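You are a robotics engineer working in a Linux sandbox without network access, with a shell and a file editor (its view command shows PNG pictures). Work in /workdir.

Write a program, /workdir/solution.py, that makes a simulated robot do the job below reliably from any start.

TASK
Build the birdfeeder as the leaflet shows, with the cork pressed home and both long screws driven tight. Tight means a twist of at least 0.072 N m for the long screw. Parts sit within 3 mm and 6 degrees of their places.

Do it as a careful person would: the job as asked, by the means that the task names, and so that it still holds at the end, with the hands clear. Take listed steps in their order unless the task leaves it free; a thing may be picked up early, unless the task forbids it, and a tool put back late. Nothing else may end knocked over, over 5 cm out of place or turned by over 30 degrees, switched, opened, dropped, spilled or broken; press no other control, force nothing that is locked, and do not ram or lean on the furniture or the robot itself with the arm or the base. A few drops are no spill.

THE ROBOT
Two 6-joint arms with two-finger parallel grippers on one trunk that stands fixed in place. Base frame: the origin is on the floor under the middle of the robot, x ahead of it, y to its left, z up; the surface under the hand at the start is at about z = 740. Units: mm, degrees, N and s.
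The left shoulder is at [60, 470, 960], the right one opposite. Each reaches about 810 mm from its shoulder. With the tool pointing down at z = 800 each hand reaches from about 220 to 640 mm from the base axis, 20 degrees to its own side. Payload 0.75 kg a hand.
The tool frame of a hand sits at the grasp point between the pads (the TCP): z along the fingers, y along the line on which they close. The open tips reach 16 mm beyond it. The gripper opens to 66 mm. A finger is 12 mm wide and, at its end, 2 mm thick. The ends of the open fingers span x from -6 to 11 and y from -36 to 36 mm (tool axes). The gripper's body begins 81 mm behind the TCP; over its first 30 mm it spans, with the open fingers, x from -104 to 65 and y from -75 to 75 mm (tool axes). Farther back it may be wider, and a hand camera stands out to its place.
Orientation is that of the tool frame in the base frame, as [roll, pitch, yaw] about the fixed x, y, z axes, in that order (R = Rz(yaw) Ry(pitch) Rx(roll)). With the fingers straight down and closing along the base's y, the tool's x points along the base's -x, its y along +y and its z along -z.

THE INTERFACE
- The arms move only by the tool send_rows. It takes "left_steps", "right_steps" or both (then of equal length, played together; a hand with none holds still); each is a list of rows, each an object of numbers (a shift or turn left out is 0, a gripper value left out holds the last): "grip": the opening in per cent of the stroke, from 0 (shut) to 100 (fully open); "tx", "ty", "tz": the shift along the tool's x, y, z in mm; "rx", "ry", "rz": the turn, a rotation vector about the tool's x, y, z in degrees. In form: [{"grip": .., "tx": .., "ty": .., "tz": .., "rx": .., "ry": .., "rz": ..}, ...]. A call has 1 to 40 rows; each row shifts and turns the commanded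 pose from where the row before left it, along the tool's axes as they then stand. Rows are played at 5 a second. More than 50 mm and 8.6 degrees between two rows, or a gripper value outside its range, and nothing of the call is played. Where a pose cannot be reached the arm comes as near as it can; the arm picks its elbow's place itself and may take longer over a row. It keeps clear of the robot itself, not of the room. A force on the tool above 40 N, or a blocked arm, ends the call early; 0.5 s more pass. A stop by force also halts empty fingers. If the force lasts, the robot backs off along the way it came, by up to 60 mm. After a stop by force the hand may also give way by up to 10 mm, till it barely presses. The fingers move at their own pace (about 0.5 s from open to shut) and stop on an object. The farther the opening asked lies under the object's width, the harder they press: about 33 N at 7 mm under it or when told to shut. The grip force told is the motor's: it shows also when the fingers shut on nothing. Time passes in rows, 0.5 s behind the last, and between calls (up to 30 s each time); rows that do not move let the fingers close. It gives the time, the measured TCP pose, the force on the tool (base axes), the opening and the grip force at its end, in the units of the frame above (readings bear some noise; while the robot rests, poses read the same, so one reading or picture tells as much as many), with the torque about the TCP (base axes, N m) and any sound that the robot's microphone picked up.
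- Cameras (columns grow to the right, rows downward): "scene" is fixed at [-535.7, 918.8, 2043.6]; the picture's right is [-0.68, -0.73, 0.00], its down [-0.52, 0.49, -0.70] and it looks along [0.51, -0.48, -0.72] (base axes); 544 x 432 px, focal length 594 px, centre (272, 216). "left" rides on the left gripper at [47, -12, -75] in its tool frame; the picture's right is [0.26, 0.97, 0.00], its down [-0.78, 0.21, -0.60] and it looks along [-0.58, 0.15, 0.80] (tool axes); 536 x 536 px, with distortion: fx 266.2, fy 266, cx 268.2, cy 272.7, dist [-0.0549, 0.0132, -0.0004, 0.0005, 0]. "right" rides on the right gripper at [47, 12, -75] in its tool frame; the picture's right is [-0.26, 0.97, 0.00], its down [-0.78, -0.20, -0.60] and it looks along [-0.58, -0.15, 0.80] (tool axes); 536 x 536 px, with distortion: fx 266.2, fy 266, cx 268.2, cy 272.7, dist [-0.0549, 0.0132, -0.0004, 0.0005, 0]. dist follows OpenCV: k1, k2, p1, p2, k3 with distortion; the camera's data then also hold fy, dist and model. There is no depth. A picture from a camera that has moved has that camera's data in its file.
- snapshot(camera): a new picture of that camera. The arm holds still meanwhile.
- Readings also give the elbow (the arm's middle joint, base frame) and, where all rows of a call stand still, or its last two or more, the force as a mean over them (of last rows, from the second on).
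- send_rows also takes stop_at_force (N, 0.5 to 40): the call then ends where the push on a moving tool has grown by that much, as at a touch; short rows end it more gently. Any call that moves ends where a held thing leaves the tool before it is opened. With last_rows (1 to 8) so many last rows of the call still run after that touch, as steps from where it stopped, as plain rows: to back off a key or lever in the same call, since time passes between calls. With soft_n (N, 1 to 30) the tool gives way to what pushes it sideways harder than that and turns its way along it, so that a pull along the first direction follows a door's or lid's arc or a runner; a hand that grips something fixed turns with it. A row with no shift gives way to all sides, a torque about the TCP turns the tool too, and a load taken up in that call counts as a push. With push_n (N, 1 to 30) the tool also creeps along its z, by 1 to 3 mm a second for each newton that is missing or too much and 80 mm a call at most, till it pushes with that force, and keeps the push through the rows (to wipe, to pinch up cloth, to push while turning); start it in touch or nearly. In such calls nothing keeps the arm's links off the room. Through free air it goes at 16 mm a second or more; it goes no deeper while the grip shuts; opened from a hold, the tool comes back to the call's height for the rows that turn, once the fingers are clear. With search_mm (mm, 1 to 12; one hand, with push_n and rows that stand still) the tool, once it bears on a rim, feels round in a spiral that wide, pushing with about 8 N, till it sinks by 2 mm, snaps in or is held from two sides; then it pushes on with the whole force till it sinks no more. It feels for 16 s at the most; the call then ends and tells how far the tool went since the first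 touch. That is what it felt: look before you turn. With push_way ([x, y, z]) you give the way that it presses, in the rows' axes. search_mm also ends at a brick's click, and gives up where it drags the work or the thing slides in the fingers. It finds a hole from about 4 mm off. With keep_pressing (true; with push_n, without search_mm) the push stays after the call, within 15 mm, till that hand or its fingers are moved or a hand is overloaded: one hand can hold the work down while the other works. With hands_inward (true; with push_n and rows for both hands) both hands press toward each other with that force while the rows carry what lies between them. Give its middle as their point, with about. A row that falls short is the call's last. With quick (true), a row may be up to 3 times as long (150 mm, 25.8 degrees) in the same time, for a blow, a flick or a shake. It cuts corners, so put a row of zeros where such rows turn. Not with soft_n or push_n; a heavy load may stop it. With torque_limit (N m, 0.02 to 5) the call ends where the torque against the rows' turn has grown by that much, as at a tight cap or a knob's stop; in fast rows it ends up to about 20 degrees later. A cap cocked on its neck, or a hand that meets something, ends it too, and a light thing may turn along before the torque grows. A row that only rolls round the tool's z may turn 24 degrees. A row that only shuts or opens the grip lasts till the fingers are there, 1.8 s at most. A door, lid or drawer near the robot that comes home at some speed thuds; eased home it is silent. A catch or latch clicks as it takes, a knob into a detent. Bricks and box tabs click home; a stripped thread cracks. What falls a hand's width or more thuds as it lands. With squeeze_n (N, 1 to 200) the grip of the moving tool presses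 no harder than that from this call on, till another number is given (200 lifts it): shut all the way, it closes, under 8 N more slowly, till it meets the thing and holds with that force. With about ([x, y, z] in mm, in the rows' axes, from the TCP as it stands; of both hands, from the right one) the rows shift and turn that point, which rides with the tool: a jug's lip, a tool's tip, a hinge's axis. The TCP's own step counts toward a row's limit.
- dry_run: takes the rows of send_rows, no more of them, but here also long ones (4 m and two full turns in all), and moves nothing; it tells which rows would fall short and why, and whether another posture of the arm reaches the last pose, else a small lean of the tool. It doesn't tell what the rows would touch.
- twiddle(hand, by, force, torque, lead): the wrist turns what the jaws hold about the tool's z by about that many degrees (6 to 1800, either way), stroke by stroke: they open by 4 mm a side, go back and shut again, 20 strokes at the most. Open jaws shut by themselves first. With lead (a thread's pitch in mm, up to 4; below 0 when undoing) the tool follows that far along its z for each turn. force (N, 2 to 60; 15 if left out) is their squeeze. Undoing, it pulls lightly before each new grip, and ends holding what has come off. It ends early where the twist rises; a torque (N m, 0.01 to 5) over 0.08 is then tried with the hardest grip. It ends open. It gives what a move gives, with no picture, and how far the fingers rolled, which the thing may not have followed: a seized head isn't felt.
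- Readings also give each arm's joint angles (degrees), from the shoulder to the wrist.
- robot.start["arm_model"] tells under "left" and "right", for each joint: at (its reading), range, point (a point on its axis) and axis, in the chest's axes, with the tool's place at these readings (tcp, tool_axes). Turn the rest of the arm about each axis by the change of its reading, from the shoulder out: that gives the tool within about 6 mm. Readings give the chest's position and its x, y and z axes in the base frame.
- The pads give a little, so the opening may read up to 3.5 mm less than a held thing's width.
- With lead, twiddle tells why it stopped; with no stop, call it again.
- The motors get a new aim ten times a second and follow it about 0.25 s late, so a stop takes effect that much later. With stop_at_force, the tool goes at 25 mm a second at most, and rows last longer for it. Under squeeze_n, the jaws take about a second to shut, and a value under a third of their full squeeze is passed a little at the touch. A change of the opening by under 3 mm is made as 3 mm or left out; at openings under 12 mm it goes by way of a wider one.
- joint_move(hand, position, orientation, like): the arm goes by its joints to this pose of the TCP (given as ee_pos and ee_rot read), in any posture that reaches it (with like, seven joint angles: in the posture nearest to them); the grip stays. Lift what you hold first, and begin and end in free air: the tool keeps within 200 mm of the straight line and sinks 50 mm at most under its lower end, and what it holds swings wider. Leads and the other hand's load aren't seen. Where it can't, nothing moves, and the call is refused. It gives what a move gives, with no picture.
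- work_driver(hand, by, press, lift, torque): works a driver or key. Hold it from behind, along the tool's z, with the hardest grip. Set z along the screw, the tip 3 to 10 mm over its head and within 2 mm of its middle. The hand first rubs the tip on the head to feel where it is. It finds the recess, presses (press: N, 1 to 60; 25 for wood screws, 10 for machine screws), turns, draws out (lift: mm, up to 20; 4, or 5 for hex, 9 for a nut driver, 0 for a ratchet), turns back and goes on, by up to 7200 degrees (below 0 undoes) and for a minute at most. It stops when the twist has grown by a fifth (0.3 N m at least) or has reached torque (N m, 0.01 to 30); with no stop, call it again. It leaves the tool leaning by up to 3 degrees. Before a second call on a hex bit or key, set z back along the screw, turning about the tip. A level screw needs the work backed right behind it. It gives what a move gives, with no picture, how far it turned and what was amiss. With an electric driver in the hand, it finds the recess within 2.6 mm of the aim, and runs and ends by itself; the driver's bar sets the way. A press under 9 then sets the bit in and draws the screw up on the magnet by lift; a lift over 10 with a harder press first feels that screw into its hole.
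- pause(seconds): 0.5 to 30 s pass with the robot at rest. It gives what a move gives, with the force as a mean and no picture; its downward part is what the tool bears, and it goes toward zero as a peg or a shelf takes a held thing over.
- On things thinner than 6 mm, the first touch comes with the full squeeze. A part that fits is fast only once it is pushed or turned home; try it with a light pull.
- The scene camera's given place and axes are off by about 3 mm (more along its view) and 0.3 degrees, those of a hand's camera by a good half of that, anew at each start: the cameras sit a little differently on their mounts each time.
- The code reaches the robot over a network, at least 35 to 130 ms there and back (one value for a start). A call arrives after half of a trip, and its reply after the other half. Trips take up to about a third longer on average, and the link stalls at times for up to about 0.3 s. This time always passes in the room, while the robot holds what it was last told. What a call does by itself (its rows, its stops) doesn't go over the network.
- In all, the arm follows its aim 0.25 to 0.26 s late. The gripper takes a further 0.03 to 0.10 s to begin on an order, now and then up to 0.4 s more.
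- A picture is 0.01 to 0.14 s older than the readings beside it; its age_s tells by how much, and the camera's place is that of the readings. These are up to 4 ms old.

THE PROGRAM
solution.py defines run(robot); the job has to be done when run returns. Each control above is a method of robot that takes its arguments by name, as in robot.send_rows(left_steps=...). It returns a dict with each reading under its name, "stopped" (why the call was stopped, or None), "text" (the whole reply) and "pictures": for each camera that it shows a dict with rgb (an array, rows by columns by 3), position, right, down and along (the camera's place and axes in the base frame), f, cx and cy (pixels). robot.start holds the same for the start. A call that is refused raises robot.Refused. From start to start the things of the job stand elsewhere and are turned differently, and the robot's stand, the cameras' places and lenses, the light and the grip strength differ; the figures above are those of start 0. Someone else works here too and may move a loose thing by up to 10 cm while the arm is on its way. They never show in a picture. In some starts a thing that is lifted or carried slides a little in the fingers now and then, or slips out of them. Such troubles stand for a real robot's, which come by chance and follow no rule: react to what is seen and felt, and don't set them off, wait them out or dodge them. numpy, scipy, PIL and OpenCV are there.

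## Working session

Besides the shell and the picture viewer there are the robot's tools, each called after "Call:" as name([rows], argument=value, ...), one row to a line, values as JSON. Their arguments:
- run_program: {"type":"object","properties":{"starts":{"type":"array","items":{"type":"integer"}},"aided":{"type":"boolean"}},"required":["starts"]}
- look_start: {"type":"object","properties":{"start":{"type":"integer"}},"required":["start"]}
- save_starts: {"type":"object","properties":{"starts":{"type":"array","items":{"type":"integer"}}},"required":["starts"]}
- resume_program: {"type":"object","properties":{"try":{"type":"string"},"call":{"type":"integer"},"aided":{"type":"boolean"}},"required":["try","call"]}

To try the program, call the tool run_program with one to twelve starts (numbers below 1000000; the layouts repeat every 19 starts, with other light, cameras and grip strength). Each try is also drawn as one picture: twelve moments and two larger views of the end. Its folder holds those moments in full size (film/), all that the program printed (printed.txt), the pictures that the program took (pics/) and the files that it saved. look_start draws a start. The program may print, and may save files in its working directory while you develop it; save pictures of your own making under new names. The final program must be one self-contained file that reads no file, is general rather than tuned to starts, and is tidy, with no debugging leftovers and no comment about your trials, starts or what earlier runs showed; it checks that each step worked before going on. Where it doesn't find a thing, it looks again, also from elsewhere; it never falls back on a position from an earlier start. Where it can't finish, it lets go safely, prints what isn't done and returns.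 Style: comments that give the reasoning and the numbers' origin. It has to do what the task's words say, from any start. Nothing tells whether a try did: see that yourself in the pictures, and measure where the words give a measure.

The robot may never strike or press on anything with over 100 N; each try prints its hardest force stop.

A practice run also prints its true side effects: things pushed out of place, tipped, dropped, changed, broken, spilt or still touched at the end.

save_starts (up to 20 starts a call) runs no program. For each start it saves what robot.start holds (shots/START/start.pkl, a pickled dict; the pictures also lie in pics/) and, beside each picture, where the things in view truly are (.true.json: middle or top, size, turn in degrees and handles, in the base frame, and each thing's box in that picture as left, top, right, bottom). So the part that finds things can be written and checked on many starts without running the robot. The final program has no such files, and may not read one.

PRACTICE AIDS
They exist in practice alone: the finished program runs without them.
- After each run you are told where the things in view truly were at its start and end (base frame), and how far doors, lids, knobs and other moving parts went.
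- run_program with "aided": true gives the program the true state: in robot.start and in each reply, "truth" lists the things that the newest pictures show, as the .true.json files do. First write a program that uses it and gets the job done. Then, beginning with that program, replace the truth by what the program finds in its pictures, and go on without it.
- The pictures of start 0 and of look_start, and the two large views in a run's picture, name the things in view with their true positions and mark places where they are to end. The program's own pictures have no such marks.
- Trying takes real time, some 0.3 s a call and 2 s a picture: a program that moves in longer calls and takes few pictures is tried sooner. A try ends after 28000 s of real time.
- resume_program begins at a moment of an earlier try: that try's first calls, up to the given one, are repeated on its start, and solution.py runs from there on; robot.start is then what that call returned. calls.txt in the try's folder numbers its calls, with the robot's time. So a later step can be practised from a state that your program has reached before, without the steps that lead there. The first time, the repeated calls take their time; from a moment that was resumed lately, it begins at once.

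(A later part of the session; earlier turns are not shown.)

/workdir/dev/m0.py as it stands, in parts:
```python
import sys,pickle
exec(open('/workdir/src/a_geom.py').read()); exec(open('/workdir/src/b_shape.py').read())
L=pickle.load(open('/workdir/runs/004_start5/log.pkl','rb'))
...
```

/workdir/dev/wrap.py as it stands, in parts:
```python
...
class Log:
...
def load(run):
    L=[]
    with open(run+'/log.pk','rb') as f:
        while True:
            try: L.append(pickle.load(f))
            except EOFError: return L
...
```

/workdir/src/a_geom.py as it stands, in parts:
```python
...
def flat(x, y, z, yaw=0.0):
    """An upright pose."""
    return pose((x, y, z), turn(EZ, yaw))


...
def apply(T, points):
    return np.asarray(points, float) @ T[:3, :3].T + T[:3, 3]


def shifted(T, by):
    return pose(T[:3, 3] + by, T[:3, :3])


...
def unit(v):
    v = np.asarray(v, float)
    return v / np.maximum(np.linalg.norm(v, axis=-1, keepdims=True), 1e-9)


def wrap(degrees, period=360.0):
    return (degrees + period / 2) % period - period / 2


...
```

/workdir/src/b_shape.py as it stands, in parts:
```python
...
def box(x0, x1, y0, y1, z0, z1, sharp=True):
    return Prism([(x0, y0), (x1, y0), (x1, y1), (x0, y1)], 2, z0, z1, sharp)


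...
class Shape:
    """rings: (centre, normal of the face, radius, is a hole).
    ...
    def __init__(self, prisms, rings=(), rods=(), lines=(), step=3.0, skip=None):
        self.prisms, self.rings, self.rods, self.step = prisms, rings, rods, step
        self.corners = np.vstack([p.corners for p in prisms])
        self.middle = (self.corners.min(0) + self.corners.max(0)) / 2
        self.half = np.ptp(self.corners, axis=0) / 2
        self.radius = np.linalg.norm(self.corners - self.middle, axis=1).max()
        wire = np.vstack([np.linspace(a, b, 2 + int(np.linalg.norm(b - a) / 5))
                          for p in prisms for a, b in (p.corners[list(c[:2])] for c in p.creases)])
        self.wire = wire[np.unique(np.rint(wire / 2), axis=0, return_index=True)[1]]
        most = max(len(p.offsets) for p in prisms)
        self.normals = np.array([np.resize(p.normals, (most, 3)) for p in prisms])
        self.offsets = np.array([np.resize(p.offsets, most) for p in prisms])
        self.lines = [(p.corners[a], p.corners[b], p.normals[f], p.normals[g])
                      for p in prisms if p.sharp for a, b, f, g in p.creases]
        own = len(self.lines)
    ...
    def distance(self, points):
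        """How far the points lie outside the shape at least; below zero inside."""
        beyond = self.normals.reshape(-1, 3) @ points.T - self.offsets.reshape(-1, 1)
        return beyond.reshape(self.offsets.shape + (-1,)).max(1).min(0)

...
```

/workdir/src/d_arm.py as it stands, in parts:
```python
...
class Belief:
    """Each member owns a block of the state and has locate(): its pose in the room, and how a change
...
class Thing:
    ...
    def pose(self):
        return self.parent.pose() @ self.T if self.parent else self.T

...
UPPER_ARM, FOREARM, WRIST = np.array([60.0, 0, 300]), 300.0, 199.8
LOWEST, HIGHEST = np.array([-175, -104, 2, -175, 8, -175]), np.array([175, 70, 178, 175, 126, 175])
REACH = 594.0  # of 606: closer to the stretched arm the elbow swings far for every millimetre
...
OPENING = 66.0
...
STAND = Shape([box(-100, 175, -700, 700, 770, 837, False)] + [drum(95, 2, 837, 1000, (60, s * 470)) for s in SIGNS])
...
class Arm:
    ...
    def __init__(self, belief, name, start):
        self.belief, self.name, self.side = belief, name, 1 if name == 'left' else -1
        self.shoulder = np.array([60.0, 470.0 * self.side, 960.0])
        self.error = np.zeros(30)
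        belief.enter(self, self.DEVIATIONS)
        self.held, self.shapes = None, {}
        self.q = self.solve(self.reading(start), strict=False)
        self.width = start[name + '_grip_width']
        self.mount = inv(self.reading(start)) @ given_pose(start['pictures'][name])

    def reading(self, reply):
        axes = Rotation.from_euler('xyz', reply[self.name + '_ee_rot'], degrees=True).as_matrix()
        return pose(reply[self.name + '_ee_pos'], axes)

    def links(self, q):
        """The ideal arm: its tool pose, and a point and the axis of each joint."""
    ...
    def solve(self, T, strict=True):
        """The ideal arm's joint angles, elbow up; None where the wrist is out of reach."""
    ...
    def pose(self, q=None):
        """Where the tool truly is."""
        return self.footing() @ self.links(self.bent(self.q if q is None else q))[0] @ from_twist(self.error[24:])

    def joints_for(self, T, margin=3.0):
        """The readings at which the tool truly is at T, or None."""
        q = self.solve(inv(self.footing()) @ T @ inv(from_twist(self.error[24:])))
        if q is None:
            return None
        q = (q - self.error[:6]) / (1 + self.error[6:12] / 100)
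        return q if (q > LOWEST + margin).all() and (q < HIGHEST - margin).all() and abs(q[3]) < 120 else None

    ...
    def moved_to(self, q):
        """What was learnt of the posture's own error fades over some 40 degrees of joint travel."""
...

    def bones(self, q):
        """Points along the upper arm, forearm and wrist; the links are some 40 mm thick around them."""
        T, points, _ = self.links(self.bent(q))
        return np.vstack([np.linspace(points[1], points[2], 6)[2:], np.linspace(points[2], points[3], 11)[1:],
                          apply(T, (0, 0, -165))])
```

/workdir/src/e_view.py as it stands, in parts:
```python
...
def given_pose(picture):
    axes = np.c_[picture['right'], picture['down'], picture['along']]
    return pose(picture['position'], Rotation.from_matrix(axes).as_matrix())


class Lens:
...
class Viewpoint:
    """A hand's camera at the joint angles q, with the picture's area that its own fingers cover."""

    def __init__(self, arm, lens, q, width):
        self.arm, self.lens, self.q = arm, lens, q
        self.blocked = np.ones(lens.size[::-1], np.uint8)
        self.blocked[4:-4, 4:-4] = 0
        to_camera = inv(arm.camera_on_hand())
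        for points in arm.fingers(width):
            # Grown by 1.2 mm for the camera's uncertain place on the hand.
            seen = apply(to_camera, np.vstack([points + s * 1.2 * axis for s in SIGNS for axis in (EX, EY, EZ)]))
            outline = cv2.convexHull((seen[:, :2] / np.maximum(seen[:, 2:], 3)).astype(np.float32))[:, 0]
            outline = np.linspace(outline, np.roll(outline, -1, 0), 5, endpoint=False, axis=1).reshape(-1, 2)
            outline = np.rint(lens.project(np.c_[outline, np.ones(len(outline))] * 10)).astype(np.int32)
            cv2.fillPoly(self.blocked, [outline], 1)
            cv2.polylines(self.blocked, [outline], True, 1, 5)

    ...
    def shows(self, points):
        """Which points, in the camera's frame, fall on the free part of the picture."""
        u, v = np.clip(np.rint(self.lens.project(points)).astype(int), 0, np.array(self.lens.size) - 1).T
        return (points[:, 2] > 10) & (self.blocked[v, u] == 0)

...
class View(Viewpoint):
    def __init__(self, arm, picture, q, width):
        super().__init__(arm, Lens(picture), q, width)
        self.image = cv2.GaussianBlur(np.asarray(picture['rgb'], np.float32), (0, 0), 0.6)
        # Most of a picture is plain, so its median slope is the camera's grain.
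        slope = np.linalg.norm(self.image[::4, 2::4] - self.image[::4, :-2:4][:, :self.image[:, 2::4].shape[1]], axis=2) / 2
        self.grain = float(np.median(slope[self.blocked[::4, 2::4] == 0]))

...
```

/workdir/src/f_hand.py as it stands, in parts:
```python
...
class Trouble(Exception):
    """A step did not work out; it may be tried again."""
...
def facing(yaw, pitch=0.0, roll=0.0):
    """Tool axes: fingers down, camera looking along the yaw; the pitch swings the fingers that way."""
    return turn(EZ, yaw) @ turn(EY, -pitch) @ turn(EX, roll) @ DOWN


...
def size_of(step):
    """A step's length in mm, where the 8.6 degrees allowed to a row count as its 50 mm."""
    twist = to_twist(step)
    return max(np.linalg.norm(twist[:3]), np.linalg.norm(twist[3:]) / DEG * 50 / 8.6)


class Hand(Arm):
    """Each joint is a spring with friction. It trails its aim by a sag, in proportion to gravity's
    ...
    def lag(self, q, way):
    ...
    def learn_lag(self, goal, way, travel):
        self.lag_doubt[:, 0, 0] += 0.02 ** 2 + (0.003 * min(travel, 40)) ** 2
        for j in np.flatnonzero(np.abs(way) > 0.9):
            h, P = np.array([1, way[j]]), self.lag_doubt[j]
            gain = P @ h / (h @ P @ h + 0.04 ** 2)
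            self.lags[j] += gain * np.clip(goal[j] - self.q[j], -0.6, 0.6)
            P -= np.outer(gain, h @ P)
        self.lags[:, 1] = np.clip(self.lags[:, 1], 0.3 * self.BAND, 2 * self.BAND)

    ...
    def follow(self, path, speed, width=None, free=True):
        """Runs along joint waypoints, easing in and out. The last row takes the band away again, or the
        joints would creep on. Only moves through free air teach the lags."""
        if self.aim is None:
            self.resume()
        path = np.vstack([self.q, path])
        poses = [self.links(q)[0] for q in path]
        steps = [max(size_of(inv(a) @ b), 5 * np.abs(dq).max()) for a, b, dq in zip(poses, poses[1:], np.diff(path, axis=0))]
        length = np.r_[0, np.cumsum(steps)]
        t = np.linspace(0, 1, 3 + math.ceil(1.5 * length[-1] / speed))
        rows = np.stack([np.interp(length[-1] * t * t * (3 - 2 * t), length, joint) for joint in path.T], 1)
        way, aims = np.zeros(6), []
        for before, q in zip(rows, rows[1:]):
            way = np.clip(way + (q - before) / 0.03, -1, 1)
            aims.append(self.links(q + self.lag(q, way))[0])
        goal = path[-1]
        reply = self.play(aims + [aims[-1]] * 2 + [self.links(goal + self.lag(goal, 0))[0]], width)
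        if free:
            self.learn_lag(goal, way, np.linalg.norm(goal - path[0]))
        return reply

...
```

View /workdir/start0/pics/000_scene.png

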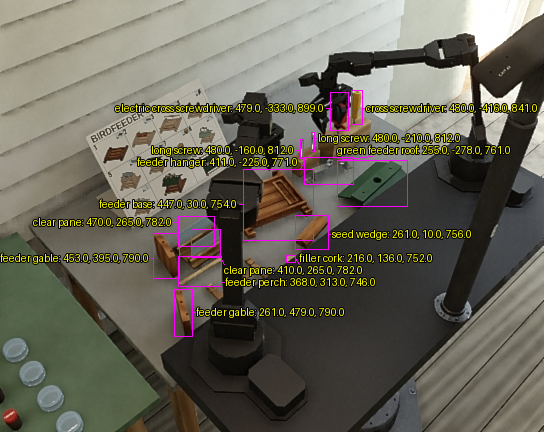

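```bash
cd /workdir && ls runs runs/006_start5 runs/007* shots/3 shots/3/pics tmp | head -150; cat dev/t1.py; python -c "
import pickle
lay=pickle.load(open('tmp/lay.pkl','rb'))
for k in sorted(lay):
    print(k, [(t['name'].replace('feeder ','').replace('cross screwdriver','sd')[:7], [int(v) for v in t['centre'][:2]], int(t['yaw'])) for t in lay[k] if t['name'] not in ('long screw','clear pane','cross screwdriver')])
"
```

```text
runs:
002_start1
003_start0
004_start5
005_start6
005_start9
006_start5
007_start6
008_start9
009_start1
010_start1
011_start1

runs/006_start5:
calls.txt
film
film.png
log.pkl
p
pics
printed.txt
solution.py

runs/007_start6:
calls.txt
film
film.png
log.pkl
pics
printed.txt
solution.py

shots/3:
pics
start.pkl

shots/3/pics:
000_left.json
000_left.png
000_left.true.json
000_right.json
000_right.png
000_right.true.json
000_scene.json
000_scene.png
000_scene.true.json

tmp:
1.png
2.png
3.png
4.png
a.png
b.png
cal_005_start6.pkl
cal_005_start9.pkl
cams_006_start5.pkl
crop.py
dump.py
f_left_112.png
f_left_114.png
f_left_116.png
f_left_118.png
f_left_120.png
f_left_122.png
f_left_124.png
f_left_126.png
f_left_128.png
f_right_331.png
f_right_333.png
f_right_335.png
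f_right_337.png
f_right_339.png
f_right_341.png
f_right_343.png
f_right_345.png
f_right_347.png
fit_cork.pkl
fit_dblock.pkl
fit_driver.pkl
fit_gable.pkl
fit_hanger.pkl
fit_hrack.pkl
fit_leaf.pkl
fit_prack.pkl
fit_roof.pkl
fit_sblock.pkl
fit_wedge.pkl
lay.pkl
m0.png
m1.png
mont.py
o1
o2
obs6.pkl
t.png
t.py
tile.py
exec(open('/workdir/dev/lib.py').read())
L=pickle.load(open('/workdir/runs/006_start5/log.pkl','rb')); cams=pickle.load(open('/workdir/tmp/cams_006_start5.pkl','rb'))['cams']
start=L[0][2]
B=Belief(); arms={n:Arm(B,n,start) for n in ('left','right')}
base=Thing(B,BASE,flat(443,48,740,-79),spread((20,20,0.1),(0.02,0.02,10)))
def view(i):
    (n,p),=L[i][2]['pictures'].items(); a=arms[n]
    a.moved_to(a.solve(given_pose(p)@inv(a.mount),strict=False))
    return View(a,p,a.q,66)
for i in list(range(4,38,3))+list(range(149,183,3)):
    t0=time.time(); v=view(i); t1=time.time()
    exp=B.relative(v,base)[0]; D=B.doubt(v,base)
    guess=inv(cams[i])@flat(443,48,740,-79)@from_twist([3,-2,2,0.01,0,0.01]) if np.sqrt(D[0,0])>3 or np.sqrt(D[1,1])>3 else None
    m=v.match(BASE.shape,exp,D,guess=guess); t2=time.time()
    print(i,'sd',sds(D),'inn',tw(inv(exp)@m.T),'sup %.2f len %d'%(m.support,m.length),'grain %.1f'%v.grain,'t %.2f %.2f'%(t1-t0,t2-t1))
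    B.learn(v,base,m.T,m.weight,m.pull)
for a in arms.values(): print(a.error[:12],a.error[12:15],a.error[15:18]/DEG,a.error[18:21],a.error[21:24]/DEG)
print(base.T[:3,3],yaw_of(base.T),sds(B.doubt(None,base)))
ims=[]
for kind,T,idx in [(GABLE,flat(309,494,740,-82),range(41,63,3)),(PANE_RACK,flat(490,315,740,-90),range(67,86,3)),(PANE,flat(460,315,748,-90),range(67,86,3)),(PERCH,flat(244,327,746,-78),range(90,103,3)),(PERCH_RACK,flat(320,340,740,-90),range(90,103,3)),(CORK,flat(403,250,740),range(107,117,3)),(WEDGE,flat(255,87,740,-109),range(121,134,3)),(ROOF,flat(262,-273,740,-93),range(189,208,3)),(HANGER,flat(428,-191,740,-85),range(212,231,3)),(SCREW_BLOCK,flat(530,-135,740,-90),range(235,245,3)),(SCREW,flat(530,-110,746,-90),range(235,245,3)),(DRIVER,flat(529,-283,758,-90),[250,253,256,259,262,267,270,273]),(DRIVER_BLOCK,flat(530,-324.5,740,-90),[250,253,256,259,262,267,270,273])]:
    th=Thing(B,kind,T@flat(1.5,-1.5,0,1.5 if kind not in (CORK,SCREW) else 0),spread((3,3,0.2),(0.1,0.1,3)) if kind not in (SCREW,DRIVER) else spread((3,3,1),1))
    print(kind.name)
    for i in idx:
        v=view(i); exp=B.relative(v,th)[0]; D=B.doubt(v,th); t1=time.time()
        m=v.match(kind.shape,exp,D); t2=time.time()
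        if m is None: print(i,None); continue
        print(' ',i,'sd',sds(D),'inn',tw(inv(exp)@m.T),'sup %.2f len %d'%(m.support,m.length),'t %.2f'%(t2-t1))
        if m.support>0.25: B.learn(v,th,m.T,m.weight,m.pull)
    print('  =>',tw(inv(T)@th.T),sds(B.doubt(None,th)))
0 [('base', [447, 30], -104), ('seed we', [261, 10], -78), ('gable', [453, 395], -99), ('perch', [215, 283], -91), ('gable', [261, 479], -115), ('perch', [368, 313], -92), ('green r', [255, -278], -84), ('hanger', [411, -225], -105), ('filler ', [216, 136], 28), ('electri', [479, -333], -90)]
1 [('base', [467, 62], 90), ('seed we', [246, 108], -82), ('gable', [495, 433], -121), ('perch', [261, 302], -89), ('gable', [364, 489], -107), ('perch', [390, 337], -88), ('green r', [312, -206], -90), ('hanger', [444, -233], -96), ('filler ', [489, -102], 147), ('electri', [529, -333], -90)]
2 [('base', [532, 33], -82), ('seed we', [254, -25], -67), ('gable', [478, 474], -70), ('perch', [246, 269], -81), ('gable', [337, 467], -120), ('perch', [349, 290], -90), ('green r', [308, -235], -86), ('hanger', [467, -261], -95), ('filler ', [592, -157], -120), ('electri', [529, -332], -90)]
3 [('base', [498, -21], -175), ('seed we', [408, 261], -102), ('gable', [512, 352], -63), ('perch', [239, 136], -105), ('gable', [392, 377], -83), ('perch', [349, 240], -90), ('green r', [367, -282], -108), ('hanger', [671, -225], -89), ('filler ', [258, -112], -75), ('electri', [529, -383], -90)]
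4 [('base', [511, 14], 29), ('seed we', [309, 90], -73), ('gable', [456, 488], -81), ('perch', [341, 290], -90), ('gable', [335, 442], -61), ('perch', [463, 290], -88), ('green r', [340, -278], -92), ('hanger', [466, -258], -96), ('filler ', [322, -8], -100), ('electri', [579, -332], -90)]
5 [('base', [443, 48], -79), ('seed we', [255, 87], -109), ('gable', [473, 521], -72), ('perch', [244, 327], -78), ('gable', [309, 494], -82), ('perch', [349, 340], -90), ('green r', [305, -219], -92), ('hanger', [428, -191], -85), ('filler ', [403, 250], -101), ('electri', [529, -283], -90)]
6 [('base', [438, -23], -90), ('seed we', [247, 4], -106), ('gable', [499, 350], -83), ('perch', [394, 224], -95), ('gable', [273, 407], -118), ('perch', [349, 240], -90), ('green r', [333, -361], -113), ('hanger', [708, -209], 23), ('filler ', [390, -194], 177), ('electri', [529, -383], -90)]
7 [('base', [487, 21], -146), ('seed we', [263, 14], -86), ('gable', [554, 413], -104), ('perch', [258, 306], -93), ('gable', [449, 487], -106), ('perch', [414, 294], -87), ('green r', [340, -299], -89), ('hanger', [463, -308], -93), ('filler ', [631, -182], -16), ('electri', [529, -332], -90)]
8 [('base', [548, 91], -87), ('seed we', [275, 27], -173), ('gable', [616, 467], -72), ('perch', [271, 221], -68), ('gable', [387, 509], -127), ('perch', [383, 309], -100), ('green r', [345, -216], -86), ('hanger', [528, -61], 6), ('filler ', [384, -5], -96), ('electri', [529, -283], -90)]
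9 [('base', [366, -57], -94), ('seed we', [198, 43], -91), ('gable', [414, 361], -69), ('perch', [188, 228], -92), ('gable', [259, 395], -65), ('perch', [324, 230], -92), ('green r', [251, -312], -89), ('hanger', [408, -365], -74), ('filler ', [418, -236], -179), ('electri', [479, -383], -90)]
10 [('base', [477, 77], 103), ('seed we', [286, 160], -95), ('gable', [541, 487], -107), ('perch', [254, 378], -105), ('gable', [423, 447], -86), ('perch', [349, 340], -90), ('green r', [300, -227], -96), ('hanger', [461, -195], -98), ('filler ', [288, -9], -72), ('electri', [529, -283], -90), ('leaflet', [768, 224], -99)]
11 [('base', [470, -36], -95), ('seed we', [270, -22], -121), ('gable', [457, 403], -81), ('perch', [257, 184], -83), ('gable', [317, 401], -65), ('perch', [400, 238], -87), ('green r', [387, -292], -99), ('hanger', [637, -126], 76), ('filler ', [262, -120], -20), ('electri', [529, -383], -90)]
12 [('base', [390, -54], 6), ('seed we', [208, 50], -88), ('gable', [468, 411], -69), ('perch', [336, 221], -93), ('gable', [340, 433], -107), ('perch', [299, 240], -90), ('green r', [276, -347], -109), ('hanger', [641, -254], 92), ('filler ', [231, -81], -57), ('electri', [479, -383], -90)]
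13 [('base', [473, -37], 101), ('seed we', [296, 30], -96), ('gable', [605, 326], -97), ('perch', [229, 250], -95), ('gable', [436, 354], -91), ('perch', [381, 217], -97), ('green r', [295, -336], -93), ('hanger', [447, -276], -97), ('filler ', [253, -65], -87), ('electri', [529, -383], -90)]
14 [('base', [429, -16], -81), ('seed we', [247, -9], -103), ('gable', [533, 421], -55), ('perch', [250, 210], -73), ('gable', [264, 389], -87), ('perch', [379, 244], -91), ('green r', [303, -339], -97), ('hanger', [446, -258], -83), ('filler ', [592, 11], -2), ('electri', [529, -383], -90)]
15 [('base', [537, 51], -4), ('seed we', [289, 132], -87), ('gable', [651, 432], -80), ('perch', [275, 340], -89), ('gable', [509, 474], -100), ('perch', [445, 295], -94), ('green r', [365, -224], -92), ('hanger', [512, -234], 85), ('filler ', [363, -7], -125), ('electri', [579, -283], -90)]
16 [('base', [508, 32], -96), ('seed we', [324, -26], -58), ('gable', [566, 476], -120), ('perch', [295, 291], -96), ('gable', [382, 471], -89), ('perch', [431, 274], -95), ('green r', [346, -261], -94), ('hanger', [649, -198], -115), ('filler ', [493, -221], -66), ('electri', [579, -332], -90)]
17 [('base', [531, 47], 86), ('seed we', [307, 53], -64), ('gable', [589, 406], -65), ('perch', [220, 287], -93), ('gable', [381, 448], -115), ('perch', [393, 301], -80), ('green r', [301, -242], -92), ('hanger', [447, -173], -116), ('filler ', [375, -49], -91), ('electri', [529, -332], -90)]
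18 [('base', [429, 10], -114), ('seed we', [245, 53], -87), ('gable', [395, 445], -56), ('perch', [205, 301], -86), ('gable', [281, 486], -95), ('perch', [333, 305], -91), ('green r', [266, -302], -102), ('hanger', [416, -241], -95), ('filler ', [245, -129], -18), ('electri', [479, -332], -90)]
```

```bash
cd /workdir && python - <<'E'
import re
p='src/f_hand.py'; s=open(p).read()
s=s.replace("way = np.clip(way + (q - before) / 0.03, -1, 1)","way = np.clip(way + (q - before) / 0.08, -1, 1)")
s=s.replace("gain = P @ h / (h @ P @ h + 0.04 ** 2)","gain = P @ h / (h @ P @ h + 0.1 ** 2)")
open(p,'w').write(s)
E
cat > src/g_space.py <<'E'


# ----------------------------------------------------------------------------
# Room to move.
# ----------------------------------------------------------------------------
LINK = 42.0      # an arm's half thickness
BERTH = 22.0     # kept on journeys: the tool trails its aim and cuts corners by some 10 mm


class Space:
    """What one hand has to keep clear of: the table, the stand, solids as (shape, pose), and the other
    arm in some postures. A load is a (shape, pose in the hand)."""

    def __init__(self, hand, solids, other=None, postures=()):
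        self.hand, self.solids = hand, list(solids)
        self.bones = np.vstack([other.bones(q) for q in postures]) if postures else np.zeros((0, 3))
        for q in postures:
            self.solids += [(shape, other.pose(q) @ T) for shape, T in [(other.gripper(OPENING), np.eye(4))] + other.load()]
        self.middles = np.array([apply(T, shape.middle) for shape, T in self.solids]).reshape(-1, 3)
        self.radii = np.array([shape.radius for shape, _ in self.solids])

    def gaps(self, q, width, load=(), enough=BERTH):
        """The room to each obstacle, up to enough."""
        hand = self.hand
        T, gripper, bones = hand.pose(q), hand.gripper(width), hand.bones(q)
        # The robot keeps its commanded pose off the stand by itself, and then stops short.
        yield gap(STAND, np.eye(4), gripper, hand.links(q + hand.lag(q, 0))[0], enough + 3) - 3
        for shape, at in [(gripper, T)] + [(shape, T @ held) for shape, held in load]:
            yield apply(at, shape.corners)[:, 2].min() - TABLE
            yield gap(STAND, np.eye(4), shape, at, enough + 2) - 2
            for k in np.flatnonzero(np.linalg.norm(self.middles - apply(at, shape.middle), axis=1)
                                    < self.radii + shape.radius + enough):
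                yield gap(shape, at, *self.solids[k], enough)
            if len(self.bones):
                yield shape.distance(apply(inv(at), self.bones)).min() - LINK
        apart = np.linalg.norm(self.middles[:, None] - bones, axis=2).min(1, initial=np.inf)
        for k in np.flatnonzero(apart < self.radii + LINK + enough):
            shape, at = self.solids[k]
            yield shape.distance(apply(inv(at), bones)).min() - LINK
        yield np.linalg.norm(self.bones[:, None] - bones, axis=2).min(initial=np.inf) - 2 * LINK

    def room(self, q, width, load=(), enough=BERTH):
        return min(enough, *self.gaps(q, width, load, enough))

    def crowding(self, q, width, load=(), least=0.5):
        """A cost for every obstacle within 12 mm; infinite where one is closer than `least`."""
        cost = 0.0
        for room in self.gaps(q, width, load, 12.0):
            if room < least:
                return math.inf
            cost += (max(12 - room, 0) / 8) ** 3
        return cost

    def raised(self, q, by):
        """The joints with the tool shifted, and drawn toward the shoulder where it is then out of reach."""
        T = shifted(self.hand.links(q)[0], by)
        wrist = T[:3, 3] - WRIST * T[:3, 2] - self.hand.shoulder
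        beyond = np.linalg.norm(wrist[:2]) - math.sqrt(max((REACH - 10) ** 2 - wrist[2] ** 2, 0))
        q_up = self.hand.solve(shifted(T, -max(beyond, 0) * unit(wrist * (1, 1, 0))), strict=False)
        return np.clip(q + wrap(q_up - q), LOWEST + 5, HIGHEST - 5)

    def route(self, start, goal, width, load=()):
        """Joint waypoints on a cubic curve whose inner control points lie over its ends: as low as gives
        the full berth, which grows from what there is at either end. None if no curve does."""
        ends = [self.room(q, width, load) - 1.5 for q in (start, goal)]
        random = np.random.default_rng(0)
        rises = [(a * EZ, b * EZ) for a, b in ((0, 0), (50, 50), (110, 110), (40, 170), (170, 40), (180, 180), (260, 260))]
        rises += [random.uniform((-160, -160, 0), (160, 160, 330), (2, 3)) for _ in range(40)]
        for first, second in rises:
            controls = np.array([start, self.raised(start, first), self.raised(goal, second), goal])
            t = np.linspace(0, 1, 8 + int(np.abs(np.diff(controls, axis=0)).max(1).sum() / 3))[:, None]
            path = np.hstack([(1 - t) ** 3, 3 * t * (1 - t) ** 2, 3 * t * t * (1 - t), t ** 3]) @ controls
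            poses = [self.hand.links(q)[0] for q in path]
            length = np.r_[0, np.cumsum([size_of(inv(a) @ b) for a, b in zip(poses, poses[1:])])]
            need = np.minimum(BERTH - 0.1, np.minimum(ends[0] + length / 5, ends[1] + (length[-1] - length) / 5))
            if all(room >= need[k] for k in random.permutation(len(path)) for room in self.gaps(path[k], width, load)):
                return path[1:]
        return None
E
python - <<'E'
p='/workdir/src/d_arm.py'; s=open(p).read()
s=s.replace('''    def bones(self, q):''','''    def load(self):
        return [(self.held.shape, self.held.T)] if self.held else []

    def bones(self, q):''')
open(p,'w').write(s)
E
python - <<'E'
import pickle
lay=pickle.load(open('/workdir/tmp/lay.pkl','rb'))
for t in lay[0]: print(t)
for k in lay: print(k,[ (t['centre'],t['yaw']) for t in lay[k] if t['name']=='leaflet'])
E
cat dev/m2.py | head -60; cat runs/007_start6/printed.txt | tail -40
```

```text
{'name': 'feeder base', 'centre': [447.0, 30.0, 754.0], 'size': [220.0, 215.0, 28.0], 'yaw': -104.0, 'tilt': 0, 'foot_top_z': [740.0, 768.0], 'box': [67, 97, 245, 287]}
{'name': 'seed wedge', 'centre': [261.0, 10.0, 756.0], 'size': [118.0, 40.0, 32.0], 'yaw': -78.0, 'tilt': 0, 'foot_top_z': [740.0, 772.0], 'box': [68, 32, 186, 81]}
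{'name': 'feeder gable', 'centre': [453.0, 395.0, 790.0], 'size': [18.0, 100.0, 100.0], 'yaw': -99.0, 'tilt': 0, 'foot_top_z': [740.0, 840.0], 'box': [350, 224, 414, 275]}
{'name': 'clear pane', 'centre': [410.0, 265.0, 782.0], 'size': [143.0, 3.0, 68.0], 'yaw': -90.0, 'tilt': 0, 'foot_top_z': [748.0, 816.0], 'box': [260, 209, 358, 243]}
{'name': 'feeder perch', 'centre': [215.0, 283.0, 746.0], 'size': [204.0, 12.0, 12.0], 'yaw': -91.0, 'tilt': 11, 'foot_top_z': [739.0, 753.0], 'box': [282, 38, 442, 99]}
{'name': 'feeder gable', 'centre': [261.0, 479.0, 790.0], 'size': [18.0, 100.0, 100.0], 'yaw': -115.0, 'tilt': 0, 'foot_top_z': [740.0, 840.0], 'box': [443, 109, 545, 198]}
{'name': 'clear pane', 'centre': [470.0, 265.0, 782.0], 'size': [143.0, 3.0, 68.0], 'yaw': -90.0, 'tilt': 0, 'foot_top_z': [748.0, 816.0], 'box': [253, 245, 345, 278]}
{'name': 'feeder perch', 'centre': [368.0, 313.0, 746.0], 'size': [204.0, 12.0, 12.0], 'yaw': -92.0, 'tilt': 34, 'foot_top_z': [738.0, 754.0], 'box': [278, 174, 405, 214]}
{'name': 'green feeder roof', 'centre': [255.0, -278.0, 761.0], 'size': [220.0, 148.0, 42.0], 'yaw': -84.0, 'tilt': 0, 'foot_top_z': [740.0, 782.0]}
{'name': 'feeder hanger', 'centre': [411.0, -225.0, 771.0], 'size': [176.0, 24.0, 62.0], 'yaw': -105.0, 'tilt': 0, 'foot_top_z': [740.0, 802.0], 'box': [-8, 162, 37, 186]}
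{'name': 'filler cork', 'centre': [216.0, 136.0, 752.0], 'size': [34.0, 34.0, 24.0], 'yaw': 28.0, 'tilt': 0, 'foot_top_z': [740.0, 764.0], 'box': [227, 13, 259, 54]}
{'name': 'long screw', 'centre': [480.0, -160.0, 812.0], 'size': [9.0, 9.0, 132.0], 'yaw': -90.0, 'tilt': 0, 'foot_top_z': [746.0, 878.0]}
{'name': 'long screw', 'centre': [480.0, -210.0, 812.0], 'size': [9.0, 9.0, 132.0], 'yaw': -90.0, 'tilt': 0, 'foot_top_z': [746.0, 878.0]}
{'name': 'electric cross screwdriver', 'centre': [479.0, -333.0, 899.0], 'size': [42.0, 42.0, 134.0], 'yaw': -90.0, 'tilt': 0, 'foot_top_z': [832.0, 966.0]}
{'name': 'cross screwdriver', 'centre': [480.0, -416.0, 841.0], 'size': [32.0, 28.0, 190.0], 'yaw': -90.0, 'tilt': 1, 'foot_top_z': [746.0, 936.0]}
0 []
1 []
2 []
3 []
4 []
5 []
6 []
7 []
8 []
9 []
10 [([768.0, 224.0, 873.0], -99.0)]
11 []
12 []
13 []
14 []
15 []
16 []
17 []
18 []
exec(open('/workdir/dev/rect.py').read())
def mk_gable(Yt,Zs,G0,G1,Gd,Gz,Rh,Hx=0):
    top=lambda y: 100-(100-Zs)*(abs(y)-Yt)/(50-Yt)
    P=[Prism([(-50,0),(50,0),(50,Zs),(Yt,100),(-Yt,100),(-50,Zs)],0,-9,9-Gd),
       Prism([(-G0,0),(G0,0),(G0,top(G0)),(Yt,100),(-Yt,100),(-G0,top(G0))],0,9-Gd,9)]
    for s in(-1,1):
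        P+=[Prism([(s*G1,0),(s*50,0),(s*50,Zs),(s*G1,top(G1))],0,9-Gd,9),box(9-Gd,9,s*G0,s*G1,0,Gz)]
    return Shape(P,[(np.array([Hx,0,100]),EZ,Rh,True)],step=2)
def init(sh,T,ids,rng=14,rolls=(-2,0,2),others=None):
    V=[getview(L,i) for i in ids]; Ts=[]
    for i,v in zip(ids,V):
        T0=inv(cams[i])@T
        C=[fit(v,sh,t,np.diag(1/spread(5,2)**2)) for t in coarse(v,sh,T0,rng,6,rolls)]
        Ts.append(max(C,key=lambda t:score(v,sh,t)))
    return V,Ts
def show(V,Ts,sh,out,cols=4,size=420):
    ims=[]
    for v,T in zip(V,Ts):
        px=v.project(apply(T,sh.corners)); lo=np.clip(px.min(0)-12,0,535); hi=np.clip(px.max(0)+12,0,535); w=max(hi-lo); c=(lo+hi)/2
        s=size/w; im=draw(v,[(sh,T)],s); c=c*s
        im=cv2.getRectSubPix(im,(size,size),tuple(c)); ims.append(im[::-1,::-1])
    mont(ims,cols,out)
def keep(name,ids,V,Ts,sh):
    pickle.dump([(i,T,score(v,sh,T)/max(1,len(v.visible(sh,T)))) for i,v,T in zip(ids,V,Ts)],open(f'/workdir/tmp/fit_{name}.pkl','wb'))
def mk_roof(Yr,Zr,Ye,Ze,Yb,Zu,Rh,Rf,Ht,Xe):
    P=[box(-Xe,Xe,-Yr,Yr,Zu,Ht)]
    for s in(-1,1): P.append(Prism([(s*Yr,Zu),(s*Yb,0),(s*Ye,Ze),(s*Yr,Zr)],0,-Xe,Xe))
    return Shape(P,[(np.array([x,0,Ht]),EZ,r,True) for x,r in((-75,Rh),(0,Rf),(75,Rh))],step=3)
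def mk_hanger(Xe,W,Tf,Xo,Xi,Zt,Zb,Rh,Zc,Ro,Ri,Wr):
    P=[box(-Xi,Xi,-W,W,Zb,Zt)]; rings=[]
    for s in(-1,1):
        P+=[box(s*Xi,s*Xo,-W,W,0,Zt),box(s*Xo,s*Xe,-W,W,0,Tf)]
        rings+=[(np.array([s*75,0,Tf]),EZ,Rh,True),(np.array([0,s*Wr,Zc]),s*EY,Ro,False),(np.array([0,s*Wr,Zc]),s*EY,Ri,True)]
    return Shape(P,rings,step=2)
def mk_wedge(Xe,W,Hs,Ht): return Shape([Prism([(-W,0),(W,0),(W,Hs),(0,Ht),(-W,Hs)],0,-Xe,Xe)],step=2)
def mk_cork(R,Ht,Hc,R1,R0):
    return Shape([drum(R,2,Hc,Ht),drum(R0,2,0,Hc)],[(np.array([0,0,Ht]),EZ,R,False),(np.array([0,0,Hc]),-EZ,R,False),(np.array([0,0,0.]),-EZ,R0,False)],[((0,0,Hc),(0,0,Ht),R,R),((0,0,0),(0,0,Hc),R0,R1)],step=1.5)
def mk_prack(Xe,Yb,Hb,Hr,Ri,Ro,Px,Ph,Pw):
    P=[box(-Xe,Xe,-Yb,Yb,0,Hb)]
    for c in(-30,30):
        P+=[box(-Xe,Xe,c+s*Ri,c+s*Ro,Hb,Hr) for s in(-1,1)]+[box(-Px,Px,c-Pw,c+Pw,Hb,Ph)]
    return Shape(P,step=3)
def mk_hrack(X0,X1,Ye,Hb,Sw,Sh,Ci,Co,Hc,C):
    P=[box(-X0,X0,-Sw,Sw,0,Sh)]
    for s in(-1,1):
        P+=[box(s*X0,s*X1,-Ye,Ye,0,Hb)]+[box(s*X0,s*X1,c+t*Ci,c+t*Co,Hb,Hc) for c in(-C,C) for t in(-1,1)]
    P+=[drum(6,0,-102,102)]; P[-1].corners=P[-1].corners+[0,29,16]; P[-1].offsets=(P[-1].normals@P[-1].corners.T).max(1)
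    return Shape(P,[(np.array([s*102,29,16.]),s*EX,6,False) for s in(-1,1)],[((-102,29,16),(102,29,16),6,6)],step=2)
def tight(ids,T,xy=10,yaw=3): return [(inv(cams[i])@T,np.diag(1/spread((xy,xy,.3),(.2,.2,yaw))**2)) for i in ids]
def report(name,mk,par,Ts,V,ids,T,out):
    show(V,Ts,mk(**par),out,size=340,cols=5); keep(name,ids,V,Ts,mk(**par))
    for i,t in zip(ids,Ts): print(i,to_twist(inv(T)@cams[i]@t)/[1,1,1,DEG,DEG,DEG])
def mk_driver(W,r,Z0,Z1,P0,P1,Pw,Rn,Zn,Cl,Cw,Rs):
    c=W-r; k=W-r*.6
    P=[Prism([(W-.3,k),(k,W-.3),(-k,W-.3),(-W+.3,k),(-W+.3,-k),(-k,-W+.3),(k,-W+.3),(W-.3,-k)],2,Z0+.5,Z1-.5,False),drum(Rn,2,Zn,Z0),drum(3,2,50,Zn),box(-4.5,4.5,-24,0,79,90,False)]
    rods=[((s*c,t*c,Z0+r),(s*c,t*c,Z1-r),r,r) for s in(-1,1) for t in(-1,1)]+[((0,0,Zn),(0,0,Z0),Rn,Rn),((0,0,53),(0,0,72),Rs,Rs)]
    lines=[]
    for s in(-1,1):
        for z in(Z0+r,Z1-r): rods+=[((s*c,-c,z),(s*c,c,z),r,r),((-c,s*c,z),(c,s*c,z),r,r)]
        for t in(-1,1):
90 0 100 [ 0.  0. -1.] 30 758 left hand would fall short: row 14, 15, 16, 17, 18, 19, 20, 21, 22, 23, 24, 25, 26, 27, 28, 29, 30, 31, 32, 33, 34, 35, 36, 37, 38, 39, 40 (row 14: the arm would meet the robot's body; short by 5.0 mm and 0.0 degrees; no clear posture reaches the last pose from here)
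90 0 100 [ 0.  0. -1.] 250 800 left hand would fall short: row 19, 20, 21, 22, 23, 24, 25, 26, 27, 28, 29, 30, 31, 32, 33, 34, 35, 36, 37, 38, 39, 40 (row 19: the arm would meet the robot's body; short by 6.0 mm and 0.0 degrees; no clear posture reaches the last pose from here)
0 0 36 [ 0.  0. -1.] 250 758 left hand would fall short: row 18, 19, 20, 21, 22, 23, 24, 25, 26, 27, 28, 29, 30, 31, 32, 33, 34, 35, 36, 37, 38, 39, 40 (row 18: the arm would meet the robot's body; short by 7.0 mm and 0.0 degrees; no clear posture reaches the last pose from here)
0 0 36 [ 0.  0. -1.] 30 758 left hand would fall short: row 18, 19, 20, 21, 22, 23, 24, 25, 26, 27, 28, 29, 30, 31, 32, 33, 34, 35, 36, 37, 38, 39, 40 (row 18: the arm would meet the robot's body; short by 5.0 mm and 0.0 degrees; no clear posture reaches the last pose from here)
0 0 36 [ 0.  0. -1.] 250 800 left hand would fall short: row 28, 29, 30, 31, 32, 33, 34, 35, 36, 37, 38, 39, 40 (row 28: the arm would meet the robot's body; short by 4.0 mm and 0.0 degrees; no clear posture reaches the last pose from here)
90 15 36 [-0.26  0.   -0.97] 250 758 left hand would fall short: row 26, 27, 28, 29, 30, 31, 32, 33, 34, 35, 36, 37, 38, 39, 40 (row 26: the arm would meet the robot's body; short by 4.0 mm and 0.0 degrees; no clear posture reaches the last pose from here)
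90 15 36 [-0.26  0.   -0.97] 30 758 left hand would fall short: row 26, 27, 28, 29, 30, 31, 32, 33, 34, 35, 36, 37, 38, 39, 40 (row 26: the arm would meet the robot's body; short by 3.0 mm and 0.0 degrees; no clear posture reaches the last pose from here)
90 15 36 [-0.26  0.   -0.97] 250 800 left hand would fall short: row 27, 28, 29, 30, 31, 32, 33, 34, 35, 36, 37, 38, 39, 40 (row 27: the arm would meet the robot's body; short by 7.0 mm and 0.0 degrees; no clear posture reaches the last pose from here)
90 -15 36 [ 0.26 -0.   -0.97] 250 758 left hand would fall short: row 7, 8, 9, 10, 11, 12, 13, 14, 15, 16, 17, 18, 19, 20, 21, 22, 23, 24, 25, 26, 27, 28, 29, 30, 31, 32, 33, 34, 35, 36, 37, 38, 39, 40 (row 7: joint 6 at its end (1 is at the shoulder); short by 6.0 mm and 1.0 degrees; no clear posture reaches the last pose from here)
90 -15 36 [ 0.26 -0.   -0.97] 30 758 left hand would fall short: row 8, 9, 10, 11, 12, 13, 14, 15, 16, 17, 18, 19, 20, 21, 22, 23, 24, 25, 26, 27, 28, 29, 30, 31, 32, 33, 34, 35, 36, 37, 38, 39, 40 (row 8: the arm would meet the robot's body; short by 5.0 mm and 0.0 degrees; no clear posture reaches the last pose from here)
90 -15 36 [ 0.26 -0.   -0.97] 250 800 left hand would fall short: row 19, 20, 21, 22, 23, 24, 25, 26, 27, 28, 29, 30, 31, 32, 33, 34, 35, 36, 37, 38, 39, 40 (row 19: joint 6 at its end (1 is at the shoulder); short by 5.0 mm and 1.0 degrees; no clear posture reaches the last pose from here)
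90 -25 36 [ 0.42 -0.   -0.91] 250 758 left hand would fall short: row 1, 2, 3, 4, 5, 6, 7, 8, 9, 10, 11, 12, 13, 14, 15, 16, 17, 18, 19, 20, 21, 22, 23, 24, 25, 26, 27, 28, 29, 30, 31, 32, 33, 34, 35, 36, 37, 38, 39, 40 (row 1: joint 6 at its end (1 is at the shoulder); short by 86.0 mm and 0.0 degrees; no clear posture reaches the last pose from here)
90 -25 36 [ 0.42 -0.   -0.91] 30 758 left hand would fall short: row 1, 2, 3, 4, 5, 6, 7, 8, 9, 10, 11, 12, 13, 14, 15, 16, 17, 18, 19, 20, 21, 22, 23, 24, 25, 26, 27, 28, 29, 30, 31, 32, 33, 34, 35, 36, 37, 38, 39, 40 (row 1: joint 6 at its end (1 is at the shoulder); short by 134.0 mm and 1.0 degrees; no clear posture reaches the last pose from here)
90 -25 36 [ 0.42 -0.   -0.91] 250 800 left hand would fall short: row 1, 2, 3, 4, 5, 6, 7, 8, 9, 10, 11, 12, 13, 14, 15, 16, 17, 18, 19, 20, 21, 22, 23, 24, 25, 26, 27, 28, 29, 30, 31, 32, 33, 34, 35, 36, 37, 38, 39, 40 (row 1: joint 6 at its end (1 is at the shoulder); short by 47.0 mm and 0.0 degrees; no clear posture reaches the last pose from here)
180 0 36 [ 0.  0. -1.] 250 758 left hand would fall short: row 26, 27, 28, 29, 30, 31, 32, 33, 34, 35, 36, 37, 38, 39, 40 (row 26: the arm would meet the robot's body; short by 4.0 mm and 0.0 degrees; no clear posture reaches the last pose from here)
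180 0 36 [ 0.  0. -1.] 30 758 left hand would fall short: row 26, 27, 28, 29, 30, 31, 32, 33, 34, 35, 36, 37, 38, 39, 40 (row 26: the arm would meet the robot's body; short by 4.0 mm and 0.0 degrees; no clear posture reaches the last pose from here)
180 0 36 [ 0.  0. -1.] 250 800 left hand would fall short: row 28, 29, 30, 31, 32, 33, 34, 35, 36, 37, 38, 39, 40 (row 28: the arm would meet the robot's body; short by 6.0 mm and 0.0 degrees; no clear posture reaches the last pose from here)
[438. -23. 754.] -90.0
t: 53.7
left_ee_pos: [434.5, 112.8, 770.1]
left_ee_rot: [-179.4, 19.6, 89.8]
left_force: [0.7, -1.2, 2.9]
left_wrist_torque: [0.05, 0.08, -0.08]
left_grip_width: 65.9
left_gripper_force: 0.1
left_joint angles: [37.6, 41.1, 0.0, 87.7, 24.1, 42.0, -69.5]
left_elbow: [252.3, 321.9, 1147.1]
right_ee_pos: [298.3, -350.6, 1024.4]
right_ee_rot: [-179.5, -0.8, -180.0]
right_force: [1.2, 1.4, -0.2]
right_wrist_torque: [0.01, -0.01, -0.02]
right_grip_width: 65.9
right_gripper_force: 0.0
right_joint angles: [26.7, -16.3, 0.0, 114.1, -0.1, 83.3, 26.7]
right_elbow: [36.0, -481.8, 1265.0]
chest position: [0.1, -0.1, 959.8]
chest axes: [[1.0, 0.0, 0.0], [0.0, 1.0, 0.0], [0.0, 0.0, 1.0]]
[436.7, 83.3, 766.1] [-9.3, 10.0, 3.6] None
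[437.3, 41.6, 764.6] [-10.6, 11.9, 3.3] None
[454.6, 38.0, 760.6] [10.3, -9.2, 0.0] stopped in row 8 (left hand): the force on the tool passed its limit at 40 N (the readings are from after the stop); the commanded pose is now the measured one
```

```bash
cd /workdir && cat > src/h_bench.py <<'E'


# ----------------------------------------------------------------------------
# The bench: both hands and all things found so far.
# ----------------------------------------------------------------------------
# Till the table has been searched, everything up to the height of a standing driver counts as taken,
# and so does the far side, where the leaflet leans.
UNSEEN = [(Shape([box(150, 900, -700, 700, TABLE, TABLE + 230, False)], step=50), np.eye(4)),
          (Shape([box(650, 900, -700, 700, TABLE, TABLE + 270, False)], step=50), np.eye(4))]


class Bench:
    def __init__(self, robot):
        self.robot, self.belief, self.things, self.unseen = robot, Belief(), [], UNSEEN
        self.left, self.right = self.hands = Hand(self, 'left'), Hand(self, 'right')

    def call(self, control, **arguments):
        try:
            reply = getattr(self.robot, control)(**arguments)
        except self.robot.Refused as refusal:
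            raise Trouble(f'{control} was refused: {refusal}') from None
        for hand in self.hands:
            if hand.name + '_ee_pos' in reply:
                hand.moved_to(hand.solve(hand.reading(reply), strict=False))
                hand.width = reply[hand.name + '_grip_width']
        return reply

    def other(self, hand):
        return self.right if hand is self.left else self.left

    def of(self, kind):
        return [thing for thing in self.things if thing.kind is kind]

    def solids(self, without=()):
        """The things that are in no hand."""
        return self.unseen + [(thing.shape, thing.pose()) for thing in self.things
                              if thing not in without and thing.parent not in self.hands]

    def space(self, hand, without=(), postures=None):
        """The other arm counts where it stands, unless other postures, or none, are given."""
        other = self.other(hand)
        return Space(hand, self.solids(without), other, [other.q] if postures is None else postures)

    def travel(self, hand, goal, width=None):
        """Takes the hand to the joint angles; the other arm makes way if it has to."""
        widest = max(hand.width, width or 0)
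        space = self.space(hand)
        path = None
        if space.room(goal, widest, hand.load()) > self.space(hand, postures=[]).room(goal, widest, hand.load()) - 1:
            path = space.route(hand.q, goal, widest, hand.load())
        if path is None and self.park(self.other(hand)):
            path = self.space(hand).route(hand.q, goal, widest, hand.load())
        if path is None:
            raise Trouble(f'no free way for the {hand.name} arm')
        hand.follow(path, FAST if hand.held is None else 0.75 * FAST, width)

    def park(self, hand):
        """Takes the hand to its own side, high up; tells whether it had to move."""
        goal = hand.joints_for(pose((290, 470 * hand.side, 1070), facing(0)))
        if np.abs(goal - hand.q).max() < 5:
            return False
        path = self.space(hand).route(hand.q, goal, hand.width, hand.load())
        if path is None:
            raise Trouble(f'no free way for the {hand.name} arm')
        hand.follow(path, FAST)
        return True

    def snap(self, hand):
        picture = self.call('snapshot', camera=hand.name)['pictures'][hand.name]
        hand.moved_to(hand.solve(given_pose(picture) @ inv(hand.mount), strict=False))
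        return View(hand, picture, hand.q, hand.width)
E
python - <<'E'
p='/workdir/src/d_arm.py'; s=open(p).read()
s=s.replace('''        self.mount = inv(self.reading(start)) @ given_pose(start['pictures'][name])
''','''        self.mount = inv(self.reading(start)) @ given_pose(start['pictures'][name])
        self.lens = Lens(start['pictures'][name])
''')
open(p,'w').write(s)
p='/workdir/src/e_view.py'; s=open(p).read()
s=s.replace('''    def __init__(self, arm, lens, q, width):
        self.arm, self.lens, self.q = arm, lens, q
''','''    def __init__(self, arm, q, width):
        self.arm, self.lens, self.q = arm, arm.lens, q
        lens = self.lens
''').replace("super().__init__(arm, Lens(picture), q, width)","super().__init__(arm, q, width)")
open(p,'w').write(s)
p='/workdir/src/b_shape.py'; s=open(p).read()
s=s.replace("2 + int(np.linalg.norm(b - a) / 5))","2 + int(np.linalg.norm(b - a) / max(step, 5)))").replace("\n\n\n\n\ndef gap","\n\n\ndef gap")
open(p,'w').write(s)
E
cat > src/j_survey.py <<'E'


# ----------------------------------------------------------------------------
# The survey: views from above, which calibrate the arms on the base and cover the table.
# ----------------------------------------------------------------------------
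CELLS = np.array([(x, y, TABLE + 15.0) for x in range(180, 740, 25) for y in range(-500, 600, 25)])


class Survey:
    def __init__(self, bench):
        self.bench, self.views = bench, []
        self.outlooks = {hand: self.draw_outlooks(hand) for hand in bench.hands}

    def draw_outlooks(self, hand):
        """Viewpoints drawn at random high over the hand's side, each with how well it shows each cell."""
        space, random, found = Space(hand, UNSEEN), np.random.default_rng(1), []
        point = Viewpoint(hand, hand.q, OPENING)
        while len(found) < 400:
            x, y, z, yaw, pitch, roll = random.uniform((200, -20, 1010, -130, -25, -20), (560, 560, 1090, 130, 35, 20))
            q = hand.joints_for(pose((x, y * hand.side, z), facing(yaw, pitch, roll)), margin=12)
            if q is not None and q[4] > 25 and abs(q[3]) < 70 and space.room(q, OPENING) >= BERTH:
                point.q = q
                found.append((q, self.quality(point, CELLS), inv(point.pose())))
        return found

    @staticmethod
    def quality(point, cells):
        """1 where a millimetre of the table covers 0.6 pixels or more."""
        T = point.pose()
        sight = cells - T[:3, 3]
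        distance = np.linalg.norm(sight, axis=1)
        density = point.lens.focal[0] ** 2 * -sight[:, 2] / distance ** 3
        return np.minimum(density / 0.6 ** 2, 1) * point.shows(apply(inv(T), cells))

    def view_from(self, hand, merit):
        """Takes a picture from the outlook of most merit for the time that it takes to get there."""
        outlooks = self.outlooks[hand]
        outlooks.sort(key=lambda outlook: merit(*outlook) / (1 + np.abs(outlook[0] - hand.q).max() / 250))
        self.bench.travel(hand, outlooks.pop()[0], OPENING)
        self.views.append(self.bench.snap(hand))
        return self.views[-1]
E
cat > solution.py <<'E'
exec(open('/workdir/dev/lib.py').read())
sys.path.insert(0,'/workdir/dev')
from wrap import Log
def run(robot):
    robot=Log(robot); t0=time.time()
    b=Bench(robot); S=Survey(b); print('outlooks',time.time()-t0)
    tb=[t for t in robot.start['truth'] if t['name']=='feeder base'][0]
    Tb=flat(*tb['centre'][:2],TABLE,tb['yaw'])
    need=np.full(len(CELLS),1.8)
    middle=np.linalg.norm((CELLS-(460,20,755))/(200,200,1),axis=1)<1
    b.park(b.right)
    for hand in b.hands:
        pt=Viewpoint(hand,hand.q,OPENING); mine=CELLS[:,1]*hand.side>-(0 if hand is b.left else 1000)
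        qs=[]
        for k in range(4):
            if k==0 and hand is b.left: v=S.view_from(hand,lambda q,c,T: c[middle].sum())
            else:
                pts=apply(Tb,BASE.shape.wire[::20])
                v=S.view_from(hand,lambda q,c,T: (pt.shows(apply(T,pts)).mean()**3/np.linalg.norm(apply(T,Tb[:3,3])))*min([np.linalg.norm((q-p)*(1,1,1,1.5,1.5,0.5)) for p in qs]+[80]))
            qs.append(v.q); need=np.maximum(need-S.quality(v,CELLS),0)
        while True:
            gain=max(np.minimum(c,need)[mine].sum() for q,c,T in S.outlooks[hand])
            if gain<25: break
            v=S.view_from(hand,lambda q,c,T: np.minimum(c,need)[mine].sum()); need=np.maximum(need-S.quality(v,CELLS),0)
        b.park(hand)
        print(hand.name,len(S.views),need.sum(),(need>1.2).sum(),robot.last['t'],time.time()-t0)
E
cat > dev/fake.py <<'E'
"offline robot: ideal kinematics, blank pictures"
import pickle, numpy as np
class Fake:
    class Refused(Exception): pass
    def __init__(s,G,layout):
        s.G=G; s.start=pickle.load(open(f'/workdir/shots/{layout}/start.pkl','rb')); s.start['truth']=pickle.load(open('/workdir/tmp/lay.pkl','rb'))[layout]
        R=G['Rotation']; s.T={n:G['pose'](s.start[n+'_ee_pos'],R.from_euler('xyz',s.start[n+'_ee_rot'],degrees=True).as_matrix()) for n in('left','right')}
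        s.w={n:66. for n in s.T}; s.t=0; s.n=0
        s.mount={n:G['inv'](s.T[n])@G['given_pose'](s.start['pictures'][n]) for n in s.T}
    def reply(s):
        R=s.G['Rotation']; r={'t':s.t,'stopped':None,'text':''}; s.n+=1
        for n,T in s.T.items():
            r[n+'_ee_pos']=T[:3,3].tolist(); r[n+'_ee_rot']=R.from_matrix(T[:3,:3]).as_euler('xyz',degrees=True).tolist(); r[n+'_grip_width']=s.w[n]; r[n+'_force']=[0,0,0]
        return r
    def joint_move(s,hand,position,orientation,like):
        s.T[hand]=s.G['pose'](position,s.G['Rotation'].from_euler('xyz',orientation,degrees=True).as_matrix()); s.t+=1; return s.reply()
    def send_rows(s,left_steps=None,right_steps=None,**k):
        for n,rows in(('left',left_steps),('right',right_steps)):
            for r in rows or []:
                s.T[n]=s.T[n]@s.G['from_twist']([r.get(k,0) for k in('tx','ty','tz')]+[r.get(k,0)*np.pi/180 for k in('rx','ry','rz')])
                if 'grip' in r: s.w[n]=r['grip']*.66
        s.t+=.5+.2*len(left_steps or right_steps); return s.reply()
    def snapshot(s,camera):
        C=s.T[camera]@s.mount[camera]; s.n+=1
        return {'pictures':{camera:dict(s.start['pictures'][camera],position=C[:3,3],right=C[:3,0],down=C[:3,1],along=C[:3,2])}}
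E
mkdir -p tmp/fk && cd tmp/fk && python - <<'E'
exec(open('/workdir/solution.py').read())
from fake import Fake
run(Fake(globals(),8))
E
```

```text
outlooks 1.0669679641723633
left 8 359.36687038135335 120 45.60000000000001 1.643617868423462
right 15 15.074917587902888 0 81.8 2.1781997680664062
```

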